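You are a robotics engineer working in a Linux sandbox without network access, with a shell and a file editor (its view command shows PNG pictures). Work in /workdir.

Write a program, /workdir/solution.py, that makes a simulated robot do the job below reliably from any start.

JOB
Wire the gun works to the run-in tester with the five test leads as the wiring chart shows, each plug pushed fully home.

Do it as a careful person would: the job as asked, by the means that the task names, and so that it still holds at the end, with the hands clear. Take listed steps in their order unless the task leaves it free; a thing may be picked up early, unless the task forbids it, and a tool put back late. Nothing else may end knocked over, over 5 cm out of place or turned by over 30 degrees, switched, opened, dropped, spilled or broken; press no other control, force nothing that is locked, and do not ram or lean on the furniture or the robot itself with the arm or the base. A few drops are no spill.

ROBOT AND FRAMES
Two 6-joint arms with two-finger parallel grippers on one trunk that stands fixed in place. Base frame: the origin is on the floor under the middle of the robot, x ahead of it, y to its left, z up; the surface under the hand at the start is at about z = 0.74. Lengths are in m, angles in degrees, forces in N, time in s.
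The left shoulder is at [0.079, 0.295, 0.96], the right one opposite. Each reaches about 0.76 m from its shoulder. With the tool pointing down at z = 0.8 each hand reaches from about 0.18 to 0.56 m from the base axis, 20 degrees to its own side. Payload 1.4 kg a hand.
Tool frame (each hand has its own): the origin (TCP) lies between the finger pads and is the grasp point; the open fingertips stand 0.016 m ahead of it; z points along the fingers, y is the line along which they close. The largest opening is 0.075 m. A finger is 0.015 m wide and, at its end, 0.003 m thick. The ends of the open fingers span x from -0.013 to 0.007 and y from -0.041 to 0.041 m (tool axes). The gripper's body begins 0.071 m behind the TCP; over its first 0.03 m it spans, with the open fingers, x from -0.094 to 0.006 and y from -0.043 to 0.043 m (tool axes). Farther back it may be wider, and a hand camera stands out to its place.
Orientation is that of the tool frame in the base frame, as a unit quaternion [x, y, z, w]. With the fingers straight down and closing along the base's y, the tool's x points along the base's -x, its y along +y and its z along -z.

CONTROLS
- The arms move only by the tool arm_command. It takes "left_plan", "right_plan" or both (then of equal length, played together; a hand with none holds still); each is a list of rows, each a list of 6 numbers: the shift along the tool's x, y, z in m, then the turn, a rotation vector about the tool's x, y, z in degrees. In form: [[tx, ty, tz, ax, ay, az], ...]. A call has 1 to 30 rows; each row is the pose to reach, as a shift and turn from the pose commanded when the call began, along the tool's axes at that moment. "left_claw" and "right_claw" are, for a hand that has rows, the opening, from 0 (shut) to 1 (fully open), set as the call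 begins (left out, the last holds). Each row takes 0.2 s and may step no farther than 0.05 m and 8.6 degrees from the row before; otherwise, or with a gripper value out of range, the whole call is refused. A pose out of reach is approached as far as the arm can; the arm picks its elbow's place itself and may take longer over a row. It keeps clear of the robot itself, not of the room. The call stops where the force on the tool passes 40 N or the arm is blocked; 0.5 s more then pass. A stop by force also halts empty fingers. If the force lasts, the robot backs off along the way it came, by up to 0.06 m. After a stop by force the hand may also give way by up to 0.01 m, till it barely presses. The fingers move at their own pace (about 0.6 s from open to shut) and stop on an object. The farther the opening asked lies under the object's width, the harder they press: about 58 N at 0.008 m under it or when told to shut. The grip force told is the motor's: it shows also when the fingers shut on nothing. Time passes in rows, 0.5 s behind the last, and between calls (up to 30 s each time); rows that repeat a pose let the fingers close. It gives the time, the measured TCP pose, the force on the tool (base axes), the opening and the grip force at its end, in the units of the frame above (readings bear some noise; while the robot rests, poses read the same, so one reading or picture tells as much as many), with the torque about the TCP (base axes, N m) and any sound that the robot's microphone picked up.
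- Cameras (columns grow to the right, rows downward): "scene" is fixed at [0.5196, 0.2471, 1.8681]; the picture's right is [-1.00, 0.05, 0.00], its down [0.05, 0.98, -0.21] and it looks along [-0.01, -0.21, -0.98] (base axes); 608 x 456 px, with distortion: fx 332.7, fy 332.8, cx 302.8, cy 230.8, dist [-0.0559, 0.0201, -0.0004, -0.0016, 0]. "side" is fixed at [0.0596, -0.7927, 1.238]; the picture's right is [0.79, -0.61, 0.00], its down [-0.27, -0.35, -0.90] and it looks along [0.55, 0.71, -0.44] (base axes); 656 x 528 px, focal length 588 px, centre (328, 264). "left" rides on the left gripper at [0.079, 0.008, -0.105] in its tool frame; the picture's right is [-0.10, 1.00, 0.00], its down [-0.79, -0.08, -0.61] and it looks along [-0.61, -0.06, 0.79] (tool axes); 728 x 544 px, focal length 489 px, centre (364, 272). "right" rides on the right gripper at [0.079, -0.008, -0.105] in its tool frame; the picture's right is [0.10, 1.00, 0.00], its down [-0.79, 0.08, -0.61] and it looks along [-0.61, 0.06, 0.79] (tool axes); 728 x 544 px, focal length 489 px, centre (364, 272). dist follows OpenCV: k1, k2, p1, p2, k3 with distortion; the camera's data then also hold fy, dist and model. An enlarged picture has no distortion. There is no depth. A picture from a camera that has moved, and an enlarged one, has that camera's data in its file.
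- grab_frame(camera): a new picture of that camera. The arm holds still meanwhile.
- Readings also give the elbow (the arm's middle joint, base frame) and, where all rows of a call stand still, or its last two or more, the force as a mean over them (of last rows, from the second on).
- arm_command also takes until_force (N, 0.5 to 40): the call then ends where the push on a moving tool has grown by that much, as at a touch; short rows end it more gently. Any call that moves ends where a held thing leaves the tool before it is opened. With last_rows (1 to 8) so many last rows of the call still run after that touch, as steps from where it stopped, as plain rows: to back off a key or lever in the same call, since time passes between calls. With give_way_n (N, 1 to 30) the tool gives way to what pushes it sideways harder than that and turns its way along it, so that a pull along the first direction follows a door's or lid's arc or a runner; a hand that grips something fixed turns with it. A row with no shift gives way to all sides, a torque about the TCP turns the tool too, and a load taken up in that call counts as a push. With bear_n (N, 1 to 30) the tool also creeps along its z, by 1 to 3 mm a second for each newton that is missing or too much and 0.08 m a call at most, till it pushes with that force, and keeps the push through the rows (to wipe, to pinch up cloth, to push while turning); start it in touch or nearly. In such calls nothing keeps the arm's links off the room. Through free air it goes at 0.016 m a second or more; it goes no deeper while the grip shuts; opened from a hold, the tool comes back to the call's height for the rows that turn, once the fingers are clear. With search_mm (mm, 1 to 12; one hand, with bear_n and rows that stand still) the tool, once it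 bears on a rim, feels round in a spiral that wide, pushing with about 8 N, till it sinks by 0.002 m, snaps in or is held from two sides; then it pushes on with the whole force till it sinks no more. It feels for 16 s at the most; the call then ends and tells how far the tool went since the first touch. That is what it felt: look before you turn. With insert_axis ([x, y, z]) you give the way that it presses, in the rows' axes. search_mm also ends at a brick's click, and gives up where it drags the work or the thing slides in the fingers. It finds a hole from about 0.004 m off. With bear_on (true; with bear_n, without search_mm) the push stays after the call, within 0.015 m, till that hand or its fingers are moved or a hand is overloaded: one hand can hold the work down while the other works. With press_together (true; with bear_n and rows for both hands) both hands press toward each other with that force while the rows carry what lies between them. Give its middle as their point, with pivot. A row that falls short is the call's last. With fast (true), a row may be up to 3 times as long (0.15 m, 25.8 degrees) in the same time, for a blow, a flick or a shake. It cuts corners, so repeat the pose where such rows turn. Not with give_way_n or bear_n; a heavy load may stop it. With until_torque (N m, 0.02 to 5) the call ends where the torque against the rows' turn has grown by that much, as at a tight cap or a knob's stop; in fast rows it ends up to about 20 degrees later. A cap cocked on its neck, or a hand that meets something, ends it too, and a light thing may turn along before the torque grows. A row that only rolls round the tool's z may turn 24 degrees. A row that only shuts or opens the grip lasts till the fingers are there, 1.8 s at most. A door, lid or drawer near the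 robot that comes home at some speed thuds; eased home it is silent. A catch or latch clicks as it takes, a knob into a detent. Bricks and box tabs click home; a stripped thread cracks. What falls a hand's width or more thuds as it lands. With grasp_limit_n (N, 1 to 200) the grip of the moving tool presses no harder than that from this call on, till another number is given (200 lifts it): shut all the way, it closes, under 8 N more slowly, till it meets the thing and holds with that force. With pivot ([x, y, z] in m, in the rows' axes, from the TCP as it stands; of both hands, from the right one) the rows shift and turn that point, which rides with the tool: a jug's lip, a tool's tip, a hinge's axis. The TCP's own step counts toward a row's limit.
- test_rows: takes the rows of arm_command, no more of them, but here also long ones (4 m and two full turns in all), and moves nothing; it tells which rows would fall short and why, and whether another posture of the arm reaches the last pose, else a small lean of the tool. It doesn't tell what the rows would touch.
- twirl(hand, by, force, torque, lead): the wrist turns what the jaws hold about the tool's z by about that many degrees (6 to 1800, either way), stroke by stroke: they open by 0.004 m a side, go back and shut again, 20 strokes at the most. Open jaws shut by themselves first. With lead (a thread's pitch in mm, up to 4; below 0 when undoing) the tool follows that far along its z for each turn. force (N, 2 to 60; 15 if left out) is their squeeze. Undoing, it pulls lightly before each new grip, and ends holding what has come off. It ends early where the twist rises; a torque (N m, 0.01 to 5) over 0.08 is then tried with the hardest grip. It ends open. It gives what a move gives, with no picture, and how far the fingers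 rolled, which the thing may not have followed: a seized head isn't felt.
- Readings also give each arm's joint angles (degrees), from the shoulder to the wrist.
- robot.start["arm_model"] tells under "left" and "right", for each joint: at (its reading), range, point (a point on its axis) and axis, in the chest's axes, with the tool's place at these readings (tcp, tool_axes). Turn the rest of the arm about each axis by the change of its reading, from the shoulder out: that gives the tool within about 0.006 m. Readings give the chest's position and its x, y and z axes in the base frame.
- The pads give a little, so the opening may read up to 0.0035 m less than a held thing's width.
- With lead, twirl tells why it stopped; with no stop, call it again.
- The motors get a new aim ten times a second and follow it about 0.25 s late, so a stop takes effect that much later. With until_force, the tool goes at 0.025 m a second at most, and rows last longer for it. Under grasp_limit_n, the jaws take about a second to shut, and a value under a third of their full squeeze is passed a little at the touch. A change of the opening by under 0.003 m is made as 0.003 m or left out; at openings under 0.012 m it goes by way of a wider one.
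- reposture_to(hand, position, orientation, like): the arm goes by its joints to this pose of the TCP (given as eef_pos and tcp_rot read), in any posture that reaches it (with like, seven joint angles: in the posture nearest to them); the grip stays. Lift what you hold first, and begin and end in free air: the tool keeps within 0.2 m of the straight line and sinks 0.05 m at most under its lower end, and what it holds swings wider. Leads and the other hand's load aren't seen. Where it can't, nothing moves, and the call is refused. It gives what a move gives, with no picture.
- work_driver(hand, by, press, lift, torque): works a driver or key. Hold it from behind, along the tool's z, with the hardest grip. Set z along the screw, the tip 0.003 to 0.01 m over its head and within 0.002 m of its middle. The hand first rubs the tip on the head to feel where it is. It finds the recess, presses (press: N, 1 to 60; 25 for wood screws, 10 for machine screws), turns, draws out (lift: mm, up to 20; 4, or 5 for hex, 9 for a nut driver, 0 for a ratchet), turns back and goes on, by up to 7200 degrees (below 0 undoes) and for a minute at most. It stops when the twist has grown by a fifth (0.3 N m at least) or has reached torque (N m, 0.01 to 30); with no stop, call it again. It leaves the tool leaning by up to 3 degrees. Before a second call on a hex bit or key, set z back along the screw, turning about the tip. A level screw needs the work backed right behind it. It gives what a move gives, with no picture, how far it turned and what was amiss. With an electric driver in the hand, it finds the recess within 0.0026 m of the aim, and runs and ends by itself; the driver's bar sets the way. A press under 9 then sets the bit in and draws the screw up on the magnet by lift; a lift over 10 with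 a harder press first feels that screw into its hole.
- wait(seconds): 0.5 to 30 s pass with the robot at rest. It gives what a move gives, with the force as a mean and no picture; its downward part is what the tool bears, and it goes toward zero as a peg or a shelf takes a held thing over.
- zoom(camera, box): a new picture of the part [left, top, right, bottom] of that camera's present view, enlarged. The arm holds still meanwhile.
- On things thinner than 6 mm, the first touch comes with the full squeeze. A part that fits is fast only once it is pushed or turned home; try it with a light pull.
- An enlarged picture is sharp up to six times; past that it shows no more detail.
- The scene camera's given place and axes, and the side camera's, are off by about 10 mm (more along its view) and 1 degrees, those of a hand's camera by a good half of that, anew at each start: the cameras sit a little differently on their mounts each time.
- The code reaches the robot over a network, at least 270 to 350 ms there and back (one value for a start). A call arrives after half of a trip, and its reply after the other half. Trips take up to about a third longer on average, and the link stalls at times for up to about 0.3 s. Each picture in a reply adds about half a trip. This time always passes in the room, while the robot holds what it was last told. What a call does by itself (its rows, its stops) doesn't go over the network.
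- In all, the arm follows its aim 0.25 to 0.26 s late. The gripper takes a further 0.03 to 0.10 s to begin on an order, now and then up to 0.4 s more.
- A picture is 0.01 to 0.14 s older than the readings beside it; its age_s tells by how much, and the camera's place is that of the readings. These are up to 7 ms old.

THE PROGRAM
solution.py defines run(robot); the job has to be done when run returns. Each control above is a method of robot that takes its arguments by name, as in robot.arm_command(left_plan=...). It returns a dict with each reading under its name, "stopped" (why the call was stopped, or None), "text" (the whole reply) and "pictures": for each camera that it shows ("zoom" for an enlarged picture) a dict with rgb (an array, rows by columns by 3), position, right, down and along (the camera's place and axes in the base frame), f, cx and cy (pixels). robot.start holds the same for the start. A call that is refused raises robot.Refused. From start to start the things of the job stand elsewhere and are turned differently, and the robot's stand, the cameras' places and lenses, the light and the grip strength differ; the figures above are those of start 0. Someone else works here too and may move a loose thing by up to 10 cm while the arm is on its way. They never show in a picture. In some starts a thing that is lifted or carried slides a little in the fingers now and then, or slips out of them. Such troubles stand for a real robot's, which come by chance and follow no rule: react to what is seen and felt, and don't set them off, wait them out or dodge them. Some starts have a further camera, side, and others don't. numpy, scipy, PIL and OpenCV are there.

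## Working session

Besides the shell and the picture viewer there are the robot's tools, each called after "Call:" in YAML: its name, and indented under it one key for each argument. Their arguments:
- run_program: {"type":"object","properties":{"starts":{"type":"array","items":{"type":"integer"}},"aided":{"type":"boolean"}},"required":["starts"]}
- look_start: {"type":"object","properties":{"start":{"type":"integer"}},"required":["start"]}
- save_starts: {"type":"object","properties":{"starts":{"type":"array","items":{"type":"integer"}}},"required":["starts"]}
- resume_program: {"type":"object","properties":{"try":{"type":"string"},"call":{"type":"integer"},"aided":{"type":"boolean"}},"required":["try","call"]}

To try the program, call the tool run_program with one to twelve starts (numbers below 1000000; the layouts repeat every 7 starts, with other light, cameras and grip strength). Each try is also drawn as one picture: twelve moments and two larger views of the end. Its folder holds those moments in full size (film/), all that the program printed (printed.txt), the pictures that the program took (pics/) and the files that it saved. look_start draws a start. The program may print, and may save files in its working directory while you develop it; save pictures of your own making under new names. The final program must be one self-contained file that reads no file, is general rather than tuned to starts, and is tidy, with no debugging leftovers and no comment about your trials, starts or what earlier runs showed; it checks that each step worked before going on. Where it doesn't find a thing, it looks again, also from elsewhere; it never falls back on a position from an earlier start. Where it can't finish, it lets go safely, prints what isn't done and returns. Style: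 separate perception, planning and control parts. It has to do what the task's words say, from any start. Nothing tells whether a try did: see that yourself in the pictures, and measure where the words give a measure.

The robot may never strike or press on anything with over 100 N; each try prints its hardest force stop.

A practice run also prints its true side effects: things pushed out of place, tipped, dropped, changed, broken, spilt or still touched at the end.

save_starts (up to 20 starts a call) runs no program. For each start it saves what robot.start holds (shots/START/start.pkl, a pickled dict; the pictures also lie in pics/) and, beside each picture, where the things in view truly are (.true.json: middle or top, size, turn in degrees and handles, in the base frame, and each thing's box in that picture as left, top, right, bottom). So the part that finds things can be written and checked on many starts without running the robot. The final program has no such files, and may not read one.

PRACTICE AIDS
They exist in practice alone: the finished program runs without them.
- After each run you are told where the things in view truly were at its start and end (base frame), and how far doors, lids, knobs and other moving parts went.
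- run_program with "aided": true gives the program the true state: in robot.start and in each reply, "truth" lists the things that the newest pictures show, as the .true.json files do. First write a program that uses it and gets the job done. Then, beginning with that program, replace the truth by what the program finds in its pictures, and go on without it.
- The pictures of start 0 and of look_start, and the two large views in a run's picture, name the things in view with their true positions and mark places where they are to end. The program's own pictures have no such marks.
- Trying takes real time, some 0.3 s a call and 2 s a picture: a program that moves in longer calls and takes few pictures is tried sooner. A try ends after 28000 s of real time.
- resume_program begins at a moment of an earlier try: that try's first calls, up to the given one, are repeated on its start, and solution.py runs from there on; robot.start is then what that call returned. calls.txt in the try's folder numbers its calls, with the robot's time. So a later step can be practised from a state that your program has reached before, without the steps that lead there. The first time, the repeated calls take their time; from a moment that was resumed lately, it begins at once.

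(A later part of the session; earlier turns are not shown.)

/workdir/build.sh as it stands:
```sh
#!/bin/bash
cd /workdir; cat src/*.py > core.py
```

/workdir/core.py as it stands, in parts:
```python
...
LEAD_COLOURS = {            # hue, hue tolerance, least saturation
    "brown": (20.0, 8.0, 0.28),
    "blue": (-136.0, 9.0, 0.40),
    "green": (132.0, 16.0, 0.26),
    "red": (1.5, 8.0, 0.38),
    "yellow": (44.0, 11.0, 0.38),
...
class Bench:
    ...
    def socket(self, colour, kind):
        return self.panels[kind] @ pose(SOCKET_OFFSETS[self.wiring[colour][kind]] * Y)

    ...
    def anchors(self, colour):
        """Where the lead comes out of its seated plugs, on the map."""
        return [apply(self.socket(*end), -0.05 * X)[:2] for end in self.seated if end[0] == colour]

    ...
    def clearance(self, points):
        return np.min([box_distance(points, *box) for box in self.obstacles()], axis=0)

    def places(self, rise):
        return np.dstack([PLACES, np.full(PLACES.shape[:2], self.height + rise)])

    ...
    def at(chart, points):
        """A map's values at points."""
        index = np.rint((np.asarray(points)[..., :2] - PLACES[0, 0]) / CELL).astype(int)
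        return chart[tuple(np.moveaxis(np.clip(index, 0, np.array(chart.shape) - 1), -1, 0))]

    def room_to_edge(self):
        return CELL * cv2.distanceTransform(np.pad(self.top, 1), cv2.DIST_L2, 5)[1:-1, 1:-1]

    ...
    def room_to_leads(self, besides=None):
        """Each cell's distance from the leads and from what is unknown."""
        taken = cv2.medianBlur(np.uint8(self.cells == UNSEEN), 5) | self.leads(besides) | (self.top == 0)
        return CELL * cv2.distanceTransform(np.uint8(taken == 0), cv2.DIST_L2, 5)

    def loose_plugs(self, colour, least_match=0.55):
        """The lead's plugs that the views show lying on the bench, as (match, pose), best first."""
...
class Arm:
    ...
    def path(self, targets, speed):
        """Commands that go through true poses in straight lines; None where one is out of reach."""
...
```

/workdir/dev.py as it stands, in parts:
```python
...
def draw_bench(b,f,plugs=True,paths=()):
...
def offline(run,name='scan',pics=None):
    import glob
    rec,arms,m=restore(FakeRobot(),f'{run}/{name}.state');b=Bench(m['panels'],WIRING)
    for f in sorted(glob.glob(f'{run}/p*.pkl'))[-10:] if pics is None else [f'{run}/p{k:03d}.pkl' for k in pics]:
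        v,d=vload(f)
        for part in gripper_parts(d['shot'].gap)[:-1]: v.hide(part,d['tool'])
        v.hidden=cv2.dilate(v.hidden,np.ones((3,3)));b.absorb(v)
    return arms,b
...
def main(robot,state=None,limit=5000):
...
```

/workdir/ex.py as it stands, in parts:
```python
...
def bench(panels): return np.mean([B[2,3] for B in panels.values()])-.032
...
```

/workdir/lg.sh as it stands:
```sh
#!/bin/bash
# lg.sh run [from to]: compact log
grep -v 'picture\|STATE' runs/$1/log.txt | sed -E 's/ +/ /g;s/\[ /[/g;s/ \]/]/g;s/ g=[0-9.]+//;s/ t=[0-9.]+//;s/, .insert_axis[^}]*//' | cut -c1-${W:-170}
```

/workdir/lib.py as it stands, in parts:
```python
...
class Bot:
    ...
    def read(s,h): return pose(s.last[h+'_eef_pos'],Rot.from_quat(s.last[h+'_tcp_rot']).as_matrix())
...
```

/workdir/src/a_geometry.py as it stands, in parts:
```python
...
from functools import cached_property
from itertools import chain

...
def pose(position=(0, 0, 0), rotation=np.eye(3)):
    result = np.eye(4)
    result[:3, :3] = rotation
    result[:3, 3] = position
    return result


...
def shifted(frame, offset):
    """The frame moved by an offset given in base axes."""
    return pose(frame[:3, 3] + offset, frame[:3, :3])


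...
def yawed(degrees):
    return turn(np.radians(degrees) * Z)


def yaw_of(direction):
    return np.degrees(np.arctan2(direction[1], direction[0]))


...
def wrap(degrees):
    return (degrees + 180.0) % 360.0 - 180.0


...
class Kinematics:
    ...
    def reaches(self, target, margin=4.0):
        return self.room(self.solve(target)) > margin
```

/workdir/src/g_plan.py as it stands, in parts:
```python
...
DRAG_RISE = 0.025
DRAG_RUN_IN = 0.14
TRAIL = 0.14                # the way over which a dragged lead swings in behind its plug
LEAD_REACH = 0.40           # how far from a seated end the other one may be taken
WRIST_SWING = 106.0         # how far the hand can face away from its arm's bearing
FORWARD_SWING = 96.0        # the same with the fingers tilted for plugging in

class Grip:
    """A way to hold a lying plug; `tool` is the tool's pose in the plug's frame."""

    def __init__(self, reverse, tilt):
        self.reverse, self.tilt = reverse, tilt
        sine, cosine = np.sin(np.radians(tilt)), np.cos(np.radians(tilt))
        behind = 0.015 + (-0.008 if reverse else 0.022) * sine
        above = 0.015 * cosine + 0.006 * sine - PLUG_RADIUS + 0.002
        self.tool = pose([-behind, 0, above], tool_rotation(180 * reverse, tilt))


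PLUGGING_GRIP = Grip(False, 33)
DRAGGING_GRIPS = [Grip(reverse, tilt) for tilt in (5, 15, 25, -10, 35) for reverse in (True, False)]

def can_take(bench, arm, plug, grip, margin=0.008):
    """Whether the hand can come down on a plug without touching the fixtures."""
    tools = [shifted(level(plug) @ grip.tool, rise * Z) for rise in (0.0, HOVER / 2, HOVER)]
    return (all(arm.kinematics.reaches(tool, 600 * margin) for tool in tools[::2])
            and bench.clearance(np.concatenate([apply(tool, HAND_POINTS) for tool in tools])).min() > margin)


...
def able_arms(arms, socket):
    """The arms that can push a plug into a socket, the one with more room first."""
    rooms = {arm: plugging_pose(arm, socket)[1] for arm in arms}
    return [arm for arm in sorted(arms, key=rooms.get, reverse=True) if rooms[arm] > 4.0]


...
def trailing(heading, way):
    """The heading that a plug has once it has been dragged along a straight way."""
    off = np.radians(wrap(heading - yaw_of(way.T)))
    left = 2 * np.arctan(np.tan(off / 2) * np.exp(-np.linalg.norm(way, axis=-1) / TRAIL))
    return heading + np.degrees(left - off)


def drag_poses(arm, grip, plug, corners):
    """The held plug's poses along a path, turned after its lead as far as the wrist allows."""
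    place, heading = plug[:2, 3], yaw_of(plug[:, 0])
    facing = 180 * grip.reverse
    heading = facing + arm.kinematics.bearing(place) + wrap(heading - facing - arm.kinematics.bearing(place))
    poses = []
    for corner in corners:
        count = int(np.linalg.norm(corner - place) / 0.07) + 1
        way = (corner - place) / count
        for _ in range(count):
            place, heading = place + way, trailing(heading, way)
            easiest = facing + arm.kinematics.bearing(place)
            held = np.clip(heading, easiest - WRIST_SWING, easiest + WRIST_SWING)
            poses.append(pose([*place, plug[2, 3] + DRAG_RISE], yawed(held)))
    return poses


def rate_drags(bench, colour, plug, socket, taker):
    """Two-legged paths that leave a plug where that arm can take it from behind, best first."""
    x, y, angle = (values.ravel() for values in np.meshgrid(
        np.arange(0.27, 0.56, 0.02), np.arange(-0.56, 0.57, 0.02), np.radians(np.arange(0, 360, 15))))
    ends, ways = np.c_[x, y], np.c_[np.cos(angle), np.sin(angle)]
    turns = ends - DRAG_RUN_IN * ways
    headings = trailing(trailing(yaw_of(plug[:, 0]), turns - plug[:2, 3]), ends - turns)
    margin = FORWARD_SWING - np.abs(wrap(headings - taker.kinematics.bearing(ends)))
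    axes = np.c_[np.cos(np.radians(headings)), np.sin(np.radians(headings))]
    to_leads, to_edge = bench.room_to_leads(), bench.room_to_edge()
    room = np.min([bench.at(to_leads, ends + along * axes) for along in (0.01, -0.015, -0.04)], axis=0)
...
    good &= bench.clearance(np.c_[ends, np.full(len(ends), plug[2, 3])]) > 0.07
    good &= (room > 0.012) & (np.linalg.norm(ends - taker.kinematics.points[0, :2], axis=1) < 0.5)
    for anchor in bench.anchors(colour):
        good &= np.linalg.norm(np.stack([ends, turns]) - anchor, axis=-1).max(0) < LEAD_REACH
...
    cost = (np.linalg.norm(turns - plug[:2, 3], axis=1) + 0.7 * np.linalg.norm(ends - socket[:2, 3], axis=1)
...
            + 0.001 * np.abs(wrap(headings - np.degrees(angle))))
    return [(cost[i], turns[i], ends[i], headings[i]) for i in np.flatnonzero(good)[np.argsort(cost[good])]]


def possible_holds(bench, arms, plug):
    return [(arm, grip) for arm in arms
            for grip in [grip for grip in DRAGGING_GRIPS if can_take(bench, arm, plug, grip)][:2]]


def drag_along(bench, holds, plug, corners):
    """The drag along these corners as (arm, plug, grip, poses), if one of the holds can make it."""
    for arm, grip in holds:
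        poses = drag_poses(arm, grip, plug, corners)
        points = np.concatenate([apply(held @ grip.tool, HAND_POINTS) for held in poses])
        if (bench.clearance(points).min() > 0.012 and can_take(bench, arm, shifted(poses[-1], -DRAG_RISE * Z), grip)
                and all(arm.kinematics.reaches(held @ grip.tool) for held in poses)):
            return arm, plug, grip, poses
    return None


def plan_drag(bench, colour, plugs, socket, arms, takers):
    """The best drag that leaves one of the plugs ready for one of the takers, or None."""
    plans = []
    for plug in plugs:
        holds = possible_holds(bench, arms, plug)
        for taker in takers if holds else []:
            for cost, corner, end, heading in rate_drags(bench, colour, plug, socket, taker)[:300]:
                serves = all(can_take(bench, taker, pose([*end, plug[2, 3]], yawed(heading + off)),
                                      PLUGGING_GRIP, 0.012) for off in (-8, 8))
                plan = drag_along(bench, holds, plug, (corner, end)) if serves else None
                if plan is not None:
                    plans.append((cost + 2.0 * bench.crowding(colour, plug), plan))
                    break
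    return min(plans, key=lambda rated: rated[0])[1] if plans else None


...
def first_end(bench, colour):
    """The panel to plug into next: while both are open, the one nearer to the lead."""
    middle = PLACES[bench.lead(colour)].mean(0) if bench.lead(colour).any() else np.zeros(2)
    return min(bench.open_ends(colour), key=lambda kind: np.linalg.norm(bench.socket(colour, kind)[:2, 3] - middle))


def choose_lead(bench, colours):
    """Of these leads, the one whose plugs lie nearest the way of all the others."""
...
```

```bash
cd /workdir && export OMP_NUM_THREADS=1 && cat > sub.py <<'E'
def sub(f,a,b):
    f='/workdir/'+f;s=open(f).read();assert a in s,(f,a);open(f,'w').write(s.replace(a,b))
def cut(f,a,b,new):
    f='/workdir/'+f;s=open(f).read();i=s.index(a);j=s.index(b,i) if b else len(s);open(f,'w').write(s[:i]+new+s[j:])
E
python3 - <<'E'
from sub import *
f='src/g_plan.py'
sub(f,"TRAIL = 0.14 ","TRAIL = 0.12 ")
cut(f,"WRIST_SWING =","class Grip","\n\n")
sub(f,"        self.tool = pose([-behind","        self.swing = 115.0 - 0.58 * tilt        # how far the hand can face away from its arm's bearing\n        self.tool = pose([-behind")
cut(f,"def drag_poses","def possible_holds",'''def drag_poses(arm, grip, plug, corners):
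    """The held plug's poses along a path, turned after its lead as far as the wrist allows.

    The last pose is turned on toward the arm's bearing, as the plug will spring back a little.
    """
    place, heading = plug[:2, 3], yaw_of(plug[:, 0])
    facing = 180 * grip.reverse
    heading = facing + arm.kinematics.bearing(place) + wrap(heading - facing - arm.kinematics.bearing(place))
    poses = []
    for number, corner in enumerate(corners, 1):
        count = int(np.linalg.norm(corner - place) / 0.07) + 1
        way = (corner - place) / count
        for steps_left in reversed(range(count)):
            place, heading = place + way, trailing(heading, way)
            bearing = arm.kinematics.bearing(place)
            if number == len(corners) and not steps_left:
                heading += np.clip(wrap(bearing - heading), -25, 25)
            held = np.clip(heading, facing + bearing - grip.swing, facing + bearing + grip.swing)
            poses.append(pose([*place, plug[2, 3] + DRAG_RISE], yawed(held)))
    return poses


def rate_drags(bench, colour, plug, socket, taker):
    """Two-legged paths that leave a plug where that arm can take it from behind, best first."""
    x, y, angle = (values.ravel() for values in np.meshgrid(
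        np.arange(0.27, 0.56, 0.02), np.arange(-0.56, 0.57, 0.02), np.radians(np.arange(0, 360, 15))))
    ends = np.c_[x, y]
    turns = ends - DRAG_RUN_IN * np.c_[np.cos(angle), np.sin(angle)]
    headings = trailing(trailing(yaw_of(plug[:, 0]), turns - plug[:2, 3]), ends - turns)
    margin = PLUGGING_GRIP.swing - np.abs(wrap(headings - taker.kinematics.bearing(ends)))
    axes = np.c_[np.cos(np.radians(headings)), np.sin(np.radians(headings))]
    to_leads, to_edge = bench.room_to_leads(), bench.room_to_edge()
    room = np.min([bench.at(to_leads, ends + along * axes) for along in (0.01, -0.015, -0.04)], axis=0)
    good = (margin > 15) & (bench.at(to_edge, ends) > 0.06) & (bench.at(to_edge, turns) > 0.02)
    good &= (room > 0.012) & (np.linalg.norm(ends - taker.kinematics.points[0, :2], axis=1) < 0.52)
    to_fixtures = bench.clearance(bench.places(0.035))
    for along, aside in product((0.03, -0.03, -0.09, -0.14), (-0.047, 0.047)):
        good &= bench.at(to_fixtures, ends + along * axes + aside * axes[:, ::-1] * [-1, 1]) > 0.015
    for anchor in bench.anchors(colour):
        good &= np.linalg.norm(np.stack([ends, turns]) - anchor, axis=-1).max(0) < LEAD_REACH
    crossed = bench.at(to_leads, np.linspace(plug[:2, 3], ends, 20)[3:]) < 0.015
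    cost = (np.linalg.norm(turns - plug[:2, 3], axis=1) + 0.7 * np.linalg.norm(ends - socket[:2, 3], axis=1)
            - 0.005 * np.minimum(margin, 45) - 5.0 * np.minimum(room, 0.045) + 0.4 * crossed.mean(0)
            + 0.001 * np.abs(wrap(headings - np.degrees(angle))))
    return [(cost[i], turns[i], ends[i], headings[i]) for i in np.flatnonzero(good)[np.argsort(cost[good])]]


''')
sub(f,"PLUGGING_GRIP, 0.012) for off in (-8, 8))","PLUGGING_GRIP) for off in (-8, 8))")
sub(f,"for tilt in (5, 15, 25, -10, 35)","for tilt in (3, 12, 22, -8, 33)")
sub(f,"can_take(bench, arm, shifted(poses[-1], -DRAG_RISE * Z), grip)","can_take(bench, arm, shifted(poses[-1], -DRAG_RISE * Z), grip, 0.005)")
sub(f,"all(arm.kinematics.reaches(held @ grip.tool) for held","all(arm.kinematics.reaches(held @ grip.tool, 3.0) for held")
sub('src/a_geometry.py',"import chain","import chain, product")
E
./build.sh; cat > tmp/pl.py <<'E'
import sys; sys.path.insert(0,'/workdir')
from dev import *
for k in map(int,sys.argv[1:]):
    t=time.time();arms,b=offline(f'runs/017_start{k}');order=[];left=list(LEAD_COLOURS);A=list(arms.values())
    while left: order.append(choose_lead(b,left));left.remove(order[-1])
    print(k,order,round(time.time()-t,1))
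    paths=[]
    for c in order:
        t=time.time();plugs=[p for _,p in b.loose_plugs(c)];S=b.socket(c,first_end(b,c));p=plan_drag(b,c,plugs,S,A,able_arms(A,S))
        if p is None: print('  ',c,None,time.time()-t);continue
        arm,plug,grip,poses=p;paths.append([plug[:3,3]]+[P[:3,3] for P in poses])
        print('  ',c,arm.hand,grip.reverse,grip.tilt,plug[:2,3],poses[-1][:2,3],[round(yaw_of(P[:,0])) for P in poses],round(time.time()-t,1))
    draw_bench(b,f'tmp/map{k}.png',True,paths)
E
python3 tmp/pl.py 0 1 2 5; cat > solution.py <<'E'
import sys; sys.path.insert(0,'/workdir')
from dev import *
def run(robot): main(robot,None,1100)
E
```

```text
0 ['blue', 'brown', 'red', 'yellow', 'green'] 4.1
   blue left True 3 [0.3632 0.2718] [0.39 0.06] [-150, -139, -109, -103] 0.9
   brown right True 3 [ 0.3663 -0.3   ] [ 0.39 -0.06] [155, 138, 117, 101, 103] 0.8
   red right True 3 [ 0.3708 -0.432 ] [ 0.29 -0.12] [157, 146, 138, 133, 109, 105] 0.9
   yellow left True 3 [0.4492 0.4676] [0.39 0.04] [-152, -135, -125, -118, -114, -98, -105] 0.8
   green left True 33 [0.4381 0.2922] [0.39 0.04] [-166, -153, -145, -124, -120, -122] 4.3
1 ['blue', 'brown', 'green', 'red', 'yellow'] 4.0
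   blue left True 22 [0.4097 0.191 ] [0.41 0.  ] [-161, -151, -129, -118, -118] 15.1
   brown right True 22 [ 0.4196 -0.3114] [ 0.41 -0.04] [167, 150, 138, 110, 114] 8.0
   green left True 3 [0.418  0.3603] [0.35 0.08] [-151, -141, -135, -118, -105, -104] 0.7
   red right True 3 [ 0.3805 -0.4608] [ 0.41 -0.22] [130, 121, 104, 91, 80] 0.8
   yellow left True 3 [0.3607 0.4656] [0.39 0.1 ] [-140, -123, -111, -104, -95, -93, -98] 0.7
2 ['brown', 'blue', 'yellow', 'green', 'red'] 3.7
   brown right True 3 [ 0.3562 -0.329 ] [ 0.39 -0.1 ] [135, 125, 107, 94, 98] 0.8
   blue left True 3 [0.3884 0.3057] [0.39 0.06] [-173, -157, -145, -124, -106, -103] 0.7
   yellow left True 3 [0.3678 0.442 ] [0.37 0.06] [172, -159, -137, -122, -102, -104] 0.7
   green left True 12 [0.508  0.2955] [0.31 0.08] [-172, -168, -165, -163, -143, -127, -113] 9.1
   red right True 3 [ 0.5158 -0.4337] [ 0.39 -0.16] [-174, 169, 159, 152, 130, 111, 90] 10.1
5 ['blue', 'brown', 'green', 'red', 'yellow'] 3.9
   blue left True 22 [0.3812 0.2551] [0.39 0.  ] [178, -163, -148, -117, -120] 16.0
   brown right True 3 [ 0.4038 -0.301 ] [ 0.39 -0.06] [152, 143, 137, 108, 103] 1.2
   green left True 3 [0.4483 0.3499] [0.39 0.08] [-168, -153, -144, -113, -100] 5.3
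   red right True 3 [ 0.4363 -0.4353] [ 0.39 -0.1 ] [165, 148, 136, 129, 102, 98] 1.0
   yellow left True 3 [0.3372 0.5014] [0.37 0.1 ] [-139, -120, -108, -101, -91, -100] 0.8
```

Call:
run_program:
  starts: [0,1,2,3,4,5,6]

```text
start 0: the program ran to its end; ended at 1732 s after 1102 calls; force stops 0; side effects: none; picture: runs/019_start0/film.png
truly, at the start (base frame, m): brown test lead middle [0.541, -0.326, 0.743]; brown plug middle [0.388, -0.349, 0.747], turned 36.0 degrees; brown plug middle [0.388, -0.301, 0.747], turned 40.0 degrees; blue test lead middle [0.532, 0.314, 0.749]; blue plug middle [0.389, 0.269, 0.747], turned 49.0 degrees; blue plug middle [0.378, 0.316, 0.747], turned 11.0 degrees; green test lead middle [0.62, 0.291, 0.743]; green plug middle [0.465, 0.284, 0.747], turned 59.0 degrees; green plug middle [0.471, 0.332, 0.747], turned 52.0 degrees; red test lead middle [0.546, -0.43, 0.743]; red plug middle [0.392, -0.436, 0.747], turned -27.0 degrees; red plug middle [0.397, -0.388, 0.747], turned -69.0 degrees; yellow test lead middle [0.63, 0.448, 0.743]; yellow plug middle [0.48, 0.416, 0.747], turned 3.0 degrees; yellow plug middle [0.477, 0.464, 0.747], turned -59.0 degrees; wiring chart middle [0.692, 0.004, 0.907], turned -89.0 degrees
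truly, at the end (base frame, m): brown test lead middle [0.541, -0.326, 0.743]; brown plug middle [0.388, -0.349, 0.747], turned 36.0 degrees; brown plug middle [0.388, -0.301, 0.747], turned 40.0 degrees; blue test lead middle [0.33, 0.072, 0.758]; blue plug middle [0.467, 0.169, 0.776], turned -22.0 degrees; blue plug middle [0.467, -0.067, 0.776], turned 28.0 degrees; green test lead middle [0.302, 0.171, 0.749]; green plug middle [0.42, 0.151, 0.747], turned -154.0 degrees; green plug middle [0.467, 0.125, 0.776], turned 114.0 degrees; red test lead middle [0.546, -0.43, 0.743]; red plug middle [0.392, -0.436, 0.747], turned -27.0 degrees; red plug middle [0.397, -0.388, 0.747], turned -69.0 degrees; yellow test lead middle [0.63, 0.448, 0.743]; yellow plug middle [0.48, 0.416, 0.747], turned 3.0 degrees; yellow plug middle [0.477, 0.464, 0.747], turned -59.0 degrees; wiring chart middle [0.692, 0.004, 0.907], turned -89.0 degrees
Trying again, as the blue plug would not go into the tester.
Trying again, as the blue plug would not go into the tester.
Trying again, as the blue plug would not go into the tester.
Trying again, as the blue plug would not go into the tester.
Trying again, as the blue plug would not go into the tester.
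Trying again, as the green lead is no longer where it was.

start 1: the program ran to its end; ended at 738 s after 428 calls; force stops 2, the hardest at 49 N; side effects: ri brown lead is still touched; picture: runs/019_start1/film.png
truly, at the start (base frame, m): brown test lead middle [0.588, -0.315, 0.743]; brown plug middle [0.441, -0.362, 0.747], turned 45.0 degrees; brown plug middle [0.433, -0.315, 0.747], turned 49.0 degrees; blue test lead middle [0.534, 0.293, 0.743]; blue plug middle [0.43, 0.186, 0.747], turned -42.0 degrees; blue plug middle [0.429, 0.234, 0.747], turned -5.0 degrees; green test lead middle [0.581, 0.413, 0.743]; green plug middle [0.438, 0.356, 0.747], turned 50.0 degrees; green plug middle [0.427, 0.403, 0.747], turned 54.0 degrees; red test lead middle [0.526, -0.542, 0.743]; red plug middle [0.389, -0.473, 0.747], turned 33.0 degrees; red plug middle [0.417, -0.434, 0.747], turned -72.0 degrees; yellow test lead middle [0.522, 0.527, 0.743]; yellow plug middle [0.381, 0.464, 0.747], turned 15.0 degrees; yellow plug middle [0.368, 0.51, 0.747], turned -47.0 degrees
truly, at the end (base frame, m): brown test lead middle [0.34, 0.053, 0.758]; brown plug middle [0.467, 0.213, 0.777], turned 101.0 degrees; brown plug middle [0.467, -0.111, 0.776], turned -11.0 degrees; blue test lead middle [0.363, 0.032, 0.753]; blue plug middle [0.467, -0.067, 0.776], turned 104.0 degrees; blue plug middle [0.467, 0.169, 0.776], turned 57.0 degrees; green test lead middle [0.581, 0.413, 0.743]; green plug middle [0.438, 0.356, 0.747], turned 50.0 degrees; green plug middle [0.427, 0.403, 0.747], turned 54.0 degrees; red test lead middle [0.526, -0.542, 0.743]; red plug middle [0.389, -0.473, 0.747], turned 33.0 degrees; red plug middle [0.417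, -0.434, 0.747], turned 41.0 degrees; yellow test lead middle [0.522, 0.527, 0.743]; yellow plug middle [0.381, 0.464, 0.747], turned 15.0 degrees; yellow plug middle [0.368, 0.51, 0.747], turned -47.0 degrees; wiring chart middle [0.773, 0.045, 0.907], turned -73.0 degrees
Trying again, as the right hand cannot reach its goal.
Trying again, as the left hand was stopped on its way.

start 2: the program ran to its end; ended at 676 s after 416 calls; force stops 2, the hardest at 40 N; side effects: ri brown lead is still touched; picture: runs/019_start2/film.png
truly, at the start (base frame, m): brown test lead middle [0.493, -0.415, 0.744]; brown plug middle [0.361, -0.371, 0.747], turned -52.0 degrees; brown plug middle [0.384, -0.329, 0.747], turned -39.0 degrees; blue test lead middle [0.566, 0.3, 0.743]; blue plug middle [0.406, 0.311, 0.747], turned 83.0 degrees; blue plug middle [0.43, 0.356, 0.747], turned -10.0 degrees; green test lead middle [0.678, 0.343, 0.743]; green plug middle [0.529, 0.302, 0.747], turned 20.0 degrees; green plug middle [0.524, 0.36, 0.747], turned 68.0 degrees; red test lead middle [0.688, -0.357, 0.743]; red plug middle [0.572, -0.459, 0.747], turned 65.0 degrees; red plug middle [0.546, -0.419, 0.747], turned -137.0 degrees; yellow test lead middle [0.536, 0.412, 0.743]; yellow plug middle [0.381, 0.44, 0.747], turned -57.0 degrees; yellow plug middle [0.408, 0.48, 0.747], turned -9.0 degrees
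truly, at the end (base frame, m): brown test lead middle [0.37, 0.034, 0.772]; brown plug middle [0.466, 0.213, 0.777], turned 98.0 degrees; brown plug middle [0.467, -0.111, 0.776], turned 53.0 degrees; blue test lead middle [0.566, 0.3, 0.743]; blue plug middle [0.406, 0.311, 0.747], turned 83.0 degrees; blue plug middle [0.43, 0.356, 0.747], turned -10.0 degrees; green test lead middle [0.678, 0.343, 0.743]; green plug middle [0.529, 0.302, 0.747], turned 20.0 degrees; green plug middle [0.524, 0.36, 0.747], turned 68.0 degrees; red test lead middle [0.561, -0.307, 0.743]; red plug middle [0.571, -0.463, 0.747], turned 92.0 degrees; red plug middle [0.383, -0.153, 0.747], turned 112.0 degrees; yellow test lead middle [0.536, 0.412, 0.743]; yellow plug middle [0.381, 0.44, 0.747], turned -57.0 degrees; yellow plug middle [0.408, 0.48, 0.747], turned -9.0 degrees; wiring chart middle [0.764, 0.037, 0.907], turned -104.0 degrees
Trying again, as the brown plug would not go into the gun works.
Trying again, as the right hand cannot reach its goal.
Trying again, as the left hand was stopped on its way.

start 3: the program ran to its end; ended at 348 s after 213 calls; force stops 2, the hardest at 52 N; side effects: ri brown lead is still touched; picture: runs/019_start3/film.png
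truly, at the start (base frame, m): brown test lead middle [0.571, -0.321, 0.743]; brown plug middle [0.42, -0.353, 0.747], turned 39.0 degrees; brown plug middle [0.418, -0.305, 0.747], turned 43.0 degrees; blue test lead middle [0.571, 0.308, 0.743]; blue plug middle [0.418, 0.323, 0.747], turned 7.0 degrees; blue plug middle [0.43, 0.37, 0.747], turned 64.0 degrees; green test lead middle [0.68, 0.399, 0.744]; green plug middle [0.527, 0.371, 0.747], turned 114.0 degrees; green plug middle [0.528, 0.419, 0.747], turned 18.0 degrees; red test lead middle [0.656, -0.408, 0.743]; red plug middle [0.532, -0.5, 0.747], turned 7.0 degrees; red plug middle [0.51, -0.457, 0.747], turned -35.0 degrees; yellow test lead middle [0.616, 0.459, 0.743]; yellow plug middle [0.465, 0.484, 0.747], turned -25.0 degrees; yellow plug middle [0.478, 0.53, 0.747], turned -109.0 degrees
truly, at the end (base frame, m): brown test lead middle [0.339, 0.053, 0.757]; brown plug middle [0.466, 0.213, 0.777], turned -97.0 degrees; brown plug middle [0.467, -0.111, 0.776], turned 24.0 degrees; blue test lead middle [0.571, 0.308, 0.743]; blue plug middle [0.418, 0.323, 0.747], turned 7.0 degrees; blue plug middle [0.43, 0.37, 0.747], turned 64.0 degrees; green test lead middle [0.68, 0.399, 0.744]; green plug middle [0.527, 0.371, 0.747], turned 114.0 degrees; green plug middle [0.528, 0.419, 0.747], turned 18.0 degrees; red test lead middle [0.656, -0.408, 0.743]; red plug middle [0.532, -0.5, 0.747], turned 7.0 degrees; red plug middle [0.51, -0.457, 0.747], turned -35.0 degrees; yellow test lead middle [0.616, 0.459, 0.743]; yellow plug middle [0.465, 0.484, 0.747], turned -25.0 degrees; yellow plug middle [0.478, 0.53, 0.747], turned -109.0 degrees; wiring chart middle [0.73, 0.002, 0.907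], turned -93.0 degrees
Trying again, as the right hand cannot reach its goal.
Trying again, as the left hand was stopped on its way.

start 4: the program ran to its end; ended at 592 s after 348 calls; force stops 2, the hardest at 53 N; side effects: ri brown lead is still touched; picture: runs/019_start4/film.png
truly, at the start (base frame, m): brown test lead middle [0.572, -0.324, 0.743]; brown plug middle [0.429, -0.337, 0.747], turned -23.0 degrees; brown plug middle [0.418, -0.29, 0.747], turned 113.0 degrees; blue test lead middle [0.535, 0.282, 0.744]; blue plug middle [0.379, 0.269, 0.747], turned -128.0 degrees; blue plug middle [0.401, 0.312, 0.747], turned -3.0 degrees; green test lead middle [0.557, 0.35, 0.743]; green plug middle [0.407, 0.385, 0.747], turned 26.0 degrees; green plug middle [0.425, 0.43, 0.747], turned 19.0 degrees; red test lead middle [0.587, -0.445, 0.743]; red plug middle [0.442, -0.499, 0.747], turned -9.0 degrees; red plug middle [0.433, -0.452, 0.747], turned -51.0 degrees; yellow test lead middle [0.622, 0.45, 0.743]; yellow plug middle [0.485, 0.521, 0.747], turned -36.0 degrees; yellow plug middle [0.513, 0.56, 0.747], turned -99.0 degrees
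truly, at the end (base frame, m): brown test lead middle [0.342, 0.064, 0.757]; brown plug middle [0.466, 0.213, 0.777], turned -109.0 degrees; brown plug middle [0.467, -0.111, 0.776], turned 36.0 degrees; blue test lead middle [0.353, 0.037, 0.76]; blue plug middle [0.467, 0.169, 0.776], turned -22.0 degrees; blue plug middle [0.467, -0.067, 0.776], turned 134.0 degrees; green test lead middle [0.557, 0.35, 0.743]; green plug middle [0.407, 0.385, 0.747], turned 59.0 degrees; green plug middle [0.425, 0.43, 0.747], turned 19.0 degrees; red test lead middle [0.587, -0.445, 0.743]; red plug middle [0.442, -0.499, 0.747], turned -9.0 degrees; red plug middle [0.433, -0.452, 0.747], turned -51.0 degrees; yellow test lead middle [0.622, 0.45, 0.743]; yellow plug middle [0.485, 0.521, 0.747], turned -36.0 degrees; yellow plug middle [0.513, 0.56, 0.747], turned -99.0 degrees; wiring chart middle [0.779, 0.064, 0.907], turned -89.0 degrees
Trying again, as the right hand cannot reach its goal.
Trying again, as the left hand was stopped on its way.

start 5: the program ran to its end; ended at 212 s after 115 calls; force stops 0; side effects: none; picture: runs/019_start5/film.png
truly, at the start (base frame, m): brown test lead middle [0.557, -0.385, 0.743]; brown plug middle [0.406, -0.357, 0.747], turned 65.0 degrees; brown plug middle [0.421, -0.313, 0.747], turned 83.0 degrees; blue test lead middle [0.538, 0.199, 0.773]; blue plug middle [0.413, 0.241, 0.747], turned 74.0 degrees; blue plug middle [0.435, 0.284, 0.747], turned -42.0 degrees; green test lead middle [0.638, 0.323, 0.743]; green plug middle [0.484, 0.333, 0.747], turned 24.0 degrees; green plug middle [0.495, 0.38, 0.747], turned 28.0 degrees; red test lead middle [0.604, -0.435, 0.743]; red plug middle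 [0.459, -0.489, 0.747], turned 170.0 degrees; red plug middle [0.451, -0.443, 0.747], turned -6.0 degrees; yellow test lead middle [0.522, 0.546, 0.743]; yellow plug middle [0.377, 0.493, 0.747], turned 11.0 degrees; yellow plug middle [0.368, 0.54, 0.747], turned -51.0 degrees
truly, at the end (base frame, m): brown test lead middle [0.557, -0.385, 0.743]; brown plug middle [0.406, -0.357, 0.747], turned 65.0 degrees; brown plug middle [0.421, -0.313, 0.747], turned 83.0 degrees; blue test lead middle [0.535, 0.107, 0.783]; blue plug middle [0.393, -0.079, 0.747], turned -98.0 degrees; blue plug middle [0.486, 0.291, 0.747], turned 40.0 degrees; green test lead middle [0.638, 0.323, 0.743]; green plug middle [0.484, 0.333, 0.747], turned 24.0 degrees; green plug middle [0.495, 0.38, 0.747], turned 28.0 degrees; red test lead middle [0.604, -0.435, 0.743]; red plug middle [0.459, -0.489, 0.747], turned 170.0 degrees; red plug middle [0.451, -0.443, 0.747], turned -6.0 degrees; yellow test lead middle [0.522, 0.546, 0.743]; yellow plug middle [0.377, 0.493, 0.747], turned 11.0 degrees; yellow plug middle [0.368, 0.54, 0.747], turned -51.0 degrees; wiring chart middle [0.753, 0.041, 0.907], turned -83.0 degrees

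start 6: the program ran to its end; ended at 1792 s after 1172 calls; force stops 0; side effects: none; picture: runs/019_start6/film.png
truly, at the start (base frame, m): brown test lead middle [0.644, -0.363, 0.743]; brown plug middle [0.49, -0.355, 0.747], turned 46.0 degrees; brown plug middle [0.5, -0.308, 0.747], turned 166.0 degrees; blue test lead middle [0.517, 0.29, 0.743]; blue plug middle [0.419, 0.177, 0.747], turned -52.0 degrees; blue plug middle [0.42, 0.225, 0.747], turned -1.0 degrees; green test lead middle [0.553, 0.428, 0.743]; green plug middle [0.435, 0.329, 0.747], turned 36.0 degrees; green plug middle [0.409, 0.37, 0.747], turned -156.0 degrees; red test lead middle [0.513, -0.281, 0.773]; red plug middle [0.381, -0.337, 0.747], turned 53.0 degrees; red plug middle [0.375, -0.29, 0.747], turned 70.0 degrees; yellow test lead middle [0.544, 0.536, 0.743]; yellow plug middle [0.398, 0.483, 0.747], turned -152.0 degrees; yellow plug middle [0.39, 0.531, 0.747], turned -32.0 degrees; wiring chart middle [0.678, 0.004, 0.907], turned -95.0 degrees
truly, at the end (base frame, m): brown test lead middle [0.644, -0.363, 0.743]; brown plug middle [0.49, -0.355, 0.747], turned -178.0 degrees; brown plug middle [0.5, -0.308, 0.747], turned -175.0 degrees; blue test lead middle [0.445, -0.023, 0.783]; blue plug middle [0.467, -0.067, 0.776], turned -99.0 degrees; blue plug middle [0.467, 0.169, 0.776], turned -28.0 degrees; green test lead middle [0.291, 0.096, 0.746]; green plug middle [0.467, 0.125, 0.775], turned 22.0 degrees; green plug middle [0.387, 0.107, 0.761], turned 70.0 degrees; red test lead middle [0.521, -0.307, 0.773]; red plug middle [0.515, -0.456, 0.75], turned 73.0 degrees; red plug middle [0.383, -0.25, 0.747], turned 1.0 degrees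; yellow test lead middle [0.544, 0.536, 0.743]; yellow plug middle [0.398, 0.483, 0.747], turned -127.0 degrees; yellow plug middle [0.39, 0.531, 0.747], turned -32.0 degrees; wiring chart middle [0.678, 0.004, 0.907], turned -95.0 degrees
Trying again, as the blue plug would not go into the tester.
Trying again, as the red plug would not go into the gun works.
Trying again, as the red plug is not properly between the fingers.
Trying again, as the red plug cannot be made out.
Trying again, as the red plug is not properly between the fingers.
Trying again, as the red plug cannot be made out.
Trying again, as the red plug is not properly between the fingers.
Trying again, as the red plug cannot be made out.
Left for later, as the red lead would not go into the gun works.
Trying again, as the green plug would not go into the tester.
Trying again, as the green plug would not go into the gun works.
Trying again, as the green plug would not go into the gun works.
```

```bash
cd /workdir && cat > st.sh <<'E'
#!/bin/bash
# steps only
for r in "$@"; do echo "== $r"; awk '/^STATE/{c=$5} /^STEP/{sub(/STEP/,c);gsub(/ +/," ");gsub(/\[ /,"[");gsub(/ \]/,"]");sub(/ \[[-0-9, ]*\] t/," t");sub(/ t [0-9.]*$/,"");printf "\n%s",$0} /> entered/{n++;printf " e%s",($3=="["?$4:$3)} /> pressed/{printf " P%d%s",$3,($4=="heard:"?"!":"")} /> gap/{printf " gap%s",($6=="["?$7:$6)} /^PRINT/{sub(/PRINT (Trying again, as the)?/,"");printf " <%s>",$0} /^[a-zA-Z.]*(Error|Setback|Unfinished|Refused|Interrupt)/{printf "\n%s",$0} /^END/{printf "\nEND"}' runs/$r/log.txt | sed -E 's/ e\[/ e/g;s/gap\[/gap/g;s/(0\.[0-9]{2})[0-9]+/\1/g'; echo; done
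E
chmod +x st.sh; ./st.sh 019_start{0,1,2,3,4,5,6}; ./lg.sh 019_start3 | grep -B14 -A12 'cannot reach' | cut -c1-200; tail -12 runs/019_start5/log.txt
```

```text
== 019_start0

77 drag blue left [0.36 0.27] -166 True 3 -> [0.39 0.06]
94 plug_in blue left [0.39 0.07] -95 tester e2.5 e3.9 e3.5 e1.3 e-0.6 e1.8 e-5.8 < blue plug would not go into the tester.>
219 plug_in blue left [0.39 0.09] -69 tester e2.3 e1.6 e-3.8 e-0.4 e-3.5 e-0. e-4.1 < blue plug would not go into the tester.>
321 plug_in blue left [0.39 0.09] -68 tester e-0.1 e1.4 e-0.4 e0.6 e-4.7 e-0.6 e-5.4 < blue plug would not go into the tester.>
459 plug_in blue left [0.40 0.09] -66 tester e1.7 e2.1 e0.7 e2.9 e-3.9 e2.8 e-4.3 < blue plug would not go into the tester.>
581 plug_in blue left [0.40 0.08] -66 tester e0.9 e0.5 e-0.6 e-0.7 e-4.9 e2.2 e-4.6 < blue plug would not go into the tester.>
687 plug_in blue left [0.40 0.08] -65 tester e3.5 e2.4 e4. P13! gap-0.6
768 drag blue left [0.24 0.32] -167 True 3 -> [0.35 0.12]
783 plug_in blue left [0.34 0.12] -103 gun works e6.5 P13! gap-0.3
844 drag green left [0.37 0.26] -160 True 3 -> [0.37 0.06]
860 plug_in green left [0.37 0.06] -96 tester e3.5 e0.6 e4.4 P13! gap-0.7
940 pull green left [0.22 0.24] -178 True 3 -> [0.24 0.18]
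974 pull green left [0.22 0.24] -177 True 3 -> [0.24 0.18]
1008 pull green left [0.22 0.24] -178 True 3 -> [0.24 0.18]
1042 pull green left [0.22 0.23] -179 True 3 -> [0.24 0.18]
1076 pull green left [0.20 -0.00] 90 True 3 -> [0.28 -0.04] < green lead is no longer where it was.>
1102 pull green right [0.20 -0.36] 90 True 3 -> [0.26 -0.22]
KeyboardInterrupt
== 019_start1

77 drag blue left [0.41 0.19] -178 True 22 -> [0.41 0.]
103 drag blue left [0.26 0.16] -178 True 3 -> [0.35 0.02]
117 plug_in blue left [0.34 0.02] -122 tester e3.3 e1.7 e7. P13! gap-0.4
182 drag blue left [0.41 0.00] -96 False 12 -> [0.37 -0.1]
206 plug_in blue left [0.36 -0.09] -115 gun works e8.1 P13! gap-0.4
256 drag brown right [0.41 -0.31] -170 True 22 -> [0.41 -0.14]
282 drag brown left [0.40 -0.14] 105 True 33 -> [0.29 -0.04]
298 plug_in brown right [0.29 -0.03] 101 gun works e5.5 P13! gap-0.2
350 drag brown right [0.27 -0.45] -137 True 3 -> [0.31 -0.08]
366 plug_in brown right [0.31 -0.07] 105 tester e7.8 P13! < right hand cannot reach its goal.>
419 pull brown left [0.38 0.20] -155 True 22 -> [0.24 0.18] < left hand was stopped on its way.>
core.Setback: the left hand was stopped on its way
core.Setback: the left hand was stopped on its way
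== 019_start2

77 drag brown right [0.35 -0.32] 151 True 3 -> [0.39 -0.1]
92 plug_in brown right [0.39 -0.12] 81 gun works e0. e0.3 e-0. e0.4 e-3.9 e-0.4 e-3.3 < brown plug would not go into the gun works.>
223 plug_in brown right [0.39 -0.12] 75 gun works e2.9 e4. P13! gap-0.4
274 drag brown right [0.32 -0.38] 180 True 3 -> [0.37 -0.06]
289 plug_in brown right [0.37 -0.06] 96 tester e6.7 P13! < right hand cannot reach its goal.>
337 pull brown left [0.37 0.18] -150 True 12 -> [0.32 0.18]
370 pull brown left [0.37 0.17] -137 False 3 -> [0.3 0.18]
405 pull brown left [0.37 0.18] 47 True 3 -> [0.28 0.16] < left hand was stopped on its way.>
core.Setback: the left hand was stopped on its way
core.Setback: the left hand was stopped on its way
== 019_start3

77 drag brown right [0.39 -0.30] -178 True 12 -> [0.39 -0.06]
92 plug_in brown right [0.39 -0.07] 92 gun works e4.7 P13! gap-0.3
130 drag brown right [0.22 -0.40] -160 True 3 -> [0.33 -0.08]
145 plug_in brown right [0.32 -0.08] 103 tester e6.8 P13! < right hand cannot reach its goal.>
204 pull brown left [0.38 0.20] -159 True 22 -> [0.24 0.22] < left hand was stopped on its way.>
core.Setback: the left hand was stopped on its way
core.Setback: the left hand was stopped on its way
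== 019_start4

77 drag blue left [0.36 0.27] 152 True 3 -> [0.41 0.04]
103 drag blue right [0.40 0.04] -114 True 12 -> [0.39 -0.1]
118 plug_in blue left [0.37 -0.10] -100 tester e4.5 P13! gap-0.4
162 drag blue left [0.22 0.34] 119 True 3 -> [0.35 0.42]
176 plug_in blue left [0.34 0.42] 85 gun works e6.4 P13! gap-0.2
224 drag brown right [0.39 -0.29] -168 True 12 -> [0.31 -0.06]
239 plug_in brown right [0.30 -0.06] 126 gun works e5.2 P13! gap-0.2
278 drag brown right [0.22 -0.38] -138 True 3 -> [0.31 -0.08]
293 plug_in brown right [0.30 -0.08] 109 tester e7.1 P13! < right hand cannot reach its goal.>
339 pull brown left [0.39 0.20] -159 True 22 -> [0.3 0.24] < left hand was stopped on its way.>
core.Setback: the left hand was stopped on its way
core.Setback: the left hand was stopped on its way
== 019_start5

77 drag blue left [0.38 0.25] 155 True 22 -> [0.39 0.]
103 drag blue left [0.39 0.00] -120 True 12 -> [0.35 -0.12]
core.Setback: the left hand cannot reach its goal
== 019_start6

77 drag blue left [0.39 0.17] 178 True 12 -> [0.39 -0.02]
103 drag blue left [0.26 0.15] 167 True 3 -> [0.33 -0.04]
118 plug_in blue left [0.32 -0.03] -118 tester e2. e1. e-3.7 e1.8 e-4.2 e3. e-4.5 < blue plug would not go into the tester.>
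260 plug_in blue left [0.33 -0.04] -114 tester e0.7 e1.7 e4.3 P13! gap-0.1
339 drag blue left [0.40 -0.01] -104 False 12 -> [0.37 -0.1]
364 plug_in blue left [0.36 -0.09] -113 gun works e7.5 P13! gap-0.3
414 drag red right [0.35 -0.34] -174 True 3 -> [0.51 -0.48]
429 plug_in red right [0.49 -0.47] -94 gun works e0.6 e0.2 e-7.1 e-3.4 e-0.2 e-3.2 e-7.2 < red plug would not go into the gun works.>
558 plug_in red right [0.51 -0.46] -38 gun works < red plug is not properly between the fingers.>
579 plug_in red right [0.51 -0.46] -37 gun works < red plug cannot be made out.>
606 plug_in red right [0.51 -0.46] -30 gun works < red plug is not properly between the fingers.>
628 plug_in red right [0.51 -0.46] -29 gun works < red plug cannot be made out.>
655 plug_in red right [0.51 -0.46] -23 gun works < red plug is not properly between the fingers.>
676 plug_in red right [0.51 -0.46] -23 gun works < red plug cannot be made out.> <Left for later, as the red lead would not go into the gun works.>
714 drag green left [0.39 0.36] -147 True 3 -> [0.35 0.14]
730 plug_in green left [0.34 0.14] -98 tester e3.9 e0.9 e-3.5 e-0.8 e-3.8 e0.4 e-4.5 < green plug would not go into the tester.>
871 plug_in green left [0.43 0.20] -33 tester e4.3 P13! gap-0.2
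908 plug_in green right [0.38 0.11] 14 gun works e-3.2 e-3.1 e1.2 e-6.8 e-6. e-0.6 e-6.9 < green plug would not go into the gun works.>
1040 plug_in green right [0.38 0.13] 41 gun works e-0.8 e-10.1 e-6.7 e-9.6 e-0.7 e-1.9 e-6.5 < green plug would not go into the gun works.>
1172 plug_in green right [0.39 0.12] 47 gun works
KeyboardInterrupt
 > tip [-16.2 -6.2 2.1 -0.1 0.2 -0.1]
 c174 r n=4 [0.421 0.2082 0.7968] [0.6 32.9 25.8] e=[-1. -1.5 -1.7 0.1 -0.2 -0.2] F=[-2.6 -2.4 -0.4] gap=0.013 
 > tip [-8.6 2.8 13.9 1.1 -0.7 -0.]
 c175 r n=3 [0.4234 0.2064 0.7832] [0.5 32. 24.6] e=[-3.1 -1.5 -3.4 0.1 -0.1 -0.1] F=[-1.9 -2.9 -0.1] gap=0.013 
 > tip [-6.4 0.9 -0.4 -0.1 0.1 0.2]
 c176 r n=3 [0.4312 0.2052 0.784] [0.4 31.9 24.4] e=[-4.5 -2.1 -3.2 -0.3 -0. 0.1] F=[-2.7 -2.3 -0.3] gap=0.013 
 > tip [1.4 -0.4 0.3 -0.3 0.1 0.2]
 c177 r n=4 [0.4365 0.2024 0.7824] [-0.1 32.3 24.1] e=[-46.1 7.8 -28.5 -2.6 6.3 5.7] F=[-5.7 -1.4 -2.3] gap=0.013 
 > entered [6.8 -3.7 -1. -0.6 -0.2 -0.5]
 c178 r n=10 [0.4443 0.2045 0.7849] [-0.7 29.9 23.] e=[-82.6 25.3 -53.1 -5.7 15.2 12.6] F=[1.4 2.9 -0.7] gap=0.013 {'bear_n': 13.0} || stopped in row 10 (right hand): the
 > pressed 13.0 heard: snap [14.2 -1.5 -0.2 -1.7 2. -0.1]
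 c179 r n=2 [0.4459 0.2024 0.7826] [-0.8 30.1 22.9] e=[1.7 -2.1 -2.3 -0.1 -0.2 -0.2] F=[1.6 1.5 -0.5] gap=0.0279 
 c180 r n=2 [0.449 0.2035 0.7877] [-0.9 30.9 22.9] e=[4.4 -0.8 2.9 -0.1 -0.9 -0.6] F=[-0.9 -1.7 0.1] gap=0.0279 
 c181 r n=4 [0.4296 0.2035 0.8282] [-1.2 31.9 22.4] e=[5.5 0.5 0.9 -0.4 -1. -0.6] F=[1.8 2.9 -0.3] gap=0.0279 
PRINT Trying again, as the right hand cannot reach its goal.
 c182 r n=2 [0.4296 0.2035 0.8281] [-1.2 31.8 22.3] e=[5.5 0.5 0.8 -0.5 -1. -0.6] F=[2.5 2.8 -0.8] gap=0.0279 
 c183 r n=3 [0.433 0.2021 0.8558] [-1.7 32.6 22.] e=[3.2 -0.6 -2. -0.4 -0.8 -0.8] F=[-0.1 -1. -1.8] gap=0.0279 
 c184 r n=17 [0.2523 -0.4178 0.9411] [-1.1 -8.8 -0.2] e=[-7.3 1.2 1.1 -0.4 -1.3 -1.1] F=[-1.6 0.7 0.2] gap=0.0748 
 c186 r n=5 [0.3604 -0.4797 0.9763] [-1.3 1.5 -0.6] e=[-9.4 -0.9 6.5 -0.8 -1.5 -1.3] F=[-2.5 1.2 -1.6] gap=0.0 
 c188 r n=5 [0.4399 -0.4014 0.9691] [-1.2 9. -0.3] e=[-9.5 -1.2 9.2 -0.4 -1. -1.] F=[-2.4 0. -0.9] gap=0.075 
 c190 r n=8 [0.3774 -0.1583 0.9728] [-1. 1.6 -0.2] e=[-2.2 2.3 3. -0.2 -1.7 -0.9] F=[-1.8 -1.1 -0.6] gap=0.0 
 c192 r n=5 [0.2763 -0.1009 0.9396] [-1. -9.3 -1.1] e=[-3.6 -0.2 -0.6 -1.1 -0.8 -0.9] F=[2.3 1. 0.4] gap=0.075 
 c194 r n=11 [0.2586 -0.4555 0.9563] [-1.2 0.8 -0.4] e=[-11.4 3.5 6.4 -0.6 -0.9 -1.2] F=[-0.1 1.2 0.8] gap=0.075 
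 c195 l n=4 [0.2604 0.42 0.9448] [0.3 -9.4 0.3] e=[0.9 -0.3 4.8 0.3 -0.7 0.2] F=[-0.3 -0.1 -3.] gap=0.075 
 c197 l n=5 [0.3711 0.4785 0.9736] [0.5 0.3 0.6] e=[1.2 -0.9 3.6 0.6 -0.4 0.6] F=[-2. -1.9 -1.8] gap=0.0 
 c199 l n=5 [0.4512 0.4018 0.9647] [0.4 8. 0.3] e=[1.5 1. 4.7 0.3 -0. 0.3] F=[-4. -0.5 -2.] gap=0.075 
 c201 l n=8 [0.3826 0.1608 0.9732] [0.5 0.6 0.1] e=[2.7 0. 3.3 0. -0.6 0.4] F=[-2.4 1.4 -1.] gap=0.0 
    scan(self.use(arm), self.bench)
    ~~~~^^^^^^^^^^^^^^^^^^^^^^^^^^^
  File "/workdir/core.py", line 1293, in scan
    arm.travel(target, opening=opening)
    ~~~~~~~~~~^^^^^^^^^^^^^^^^^^^^^^^^^
  File "/workdir/core.py", line 1134, in travel
    self.move(*(start + end if self.path(start + end, 0.22) else start + [easy] + end), opening=opening)
    ~~~~~~~~~^^^^^^^^^^^^^^^^^^^^^^^^^^^^^^^^^^^^^^^^^^^^^^^^^^^^^^^^^^^^^^^^^^^^^^^^^^^^^^^^^^^^^^^^^^^
  File "/workdir/core.py", line 1123, in move
    raise Setback(f"the {self.hand} hand cannot reach its goal")
core.Setback: the left hand cannot reach its goal
```

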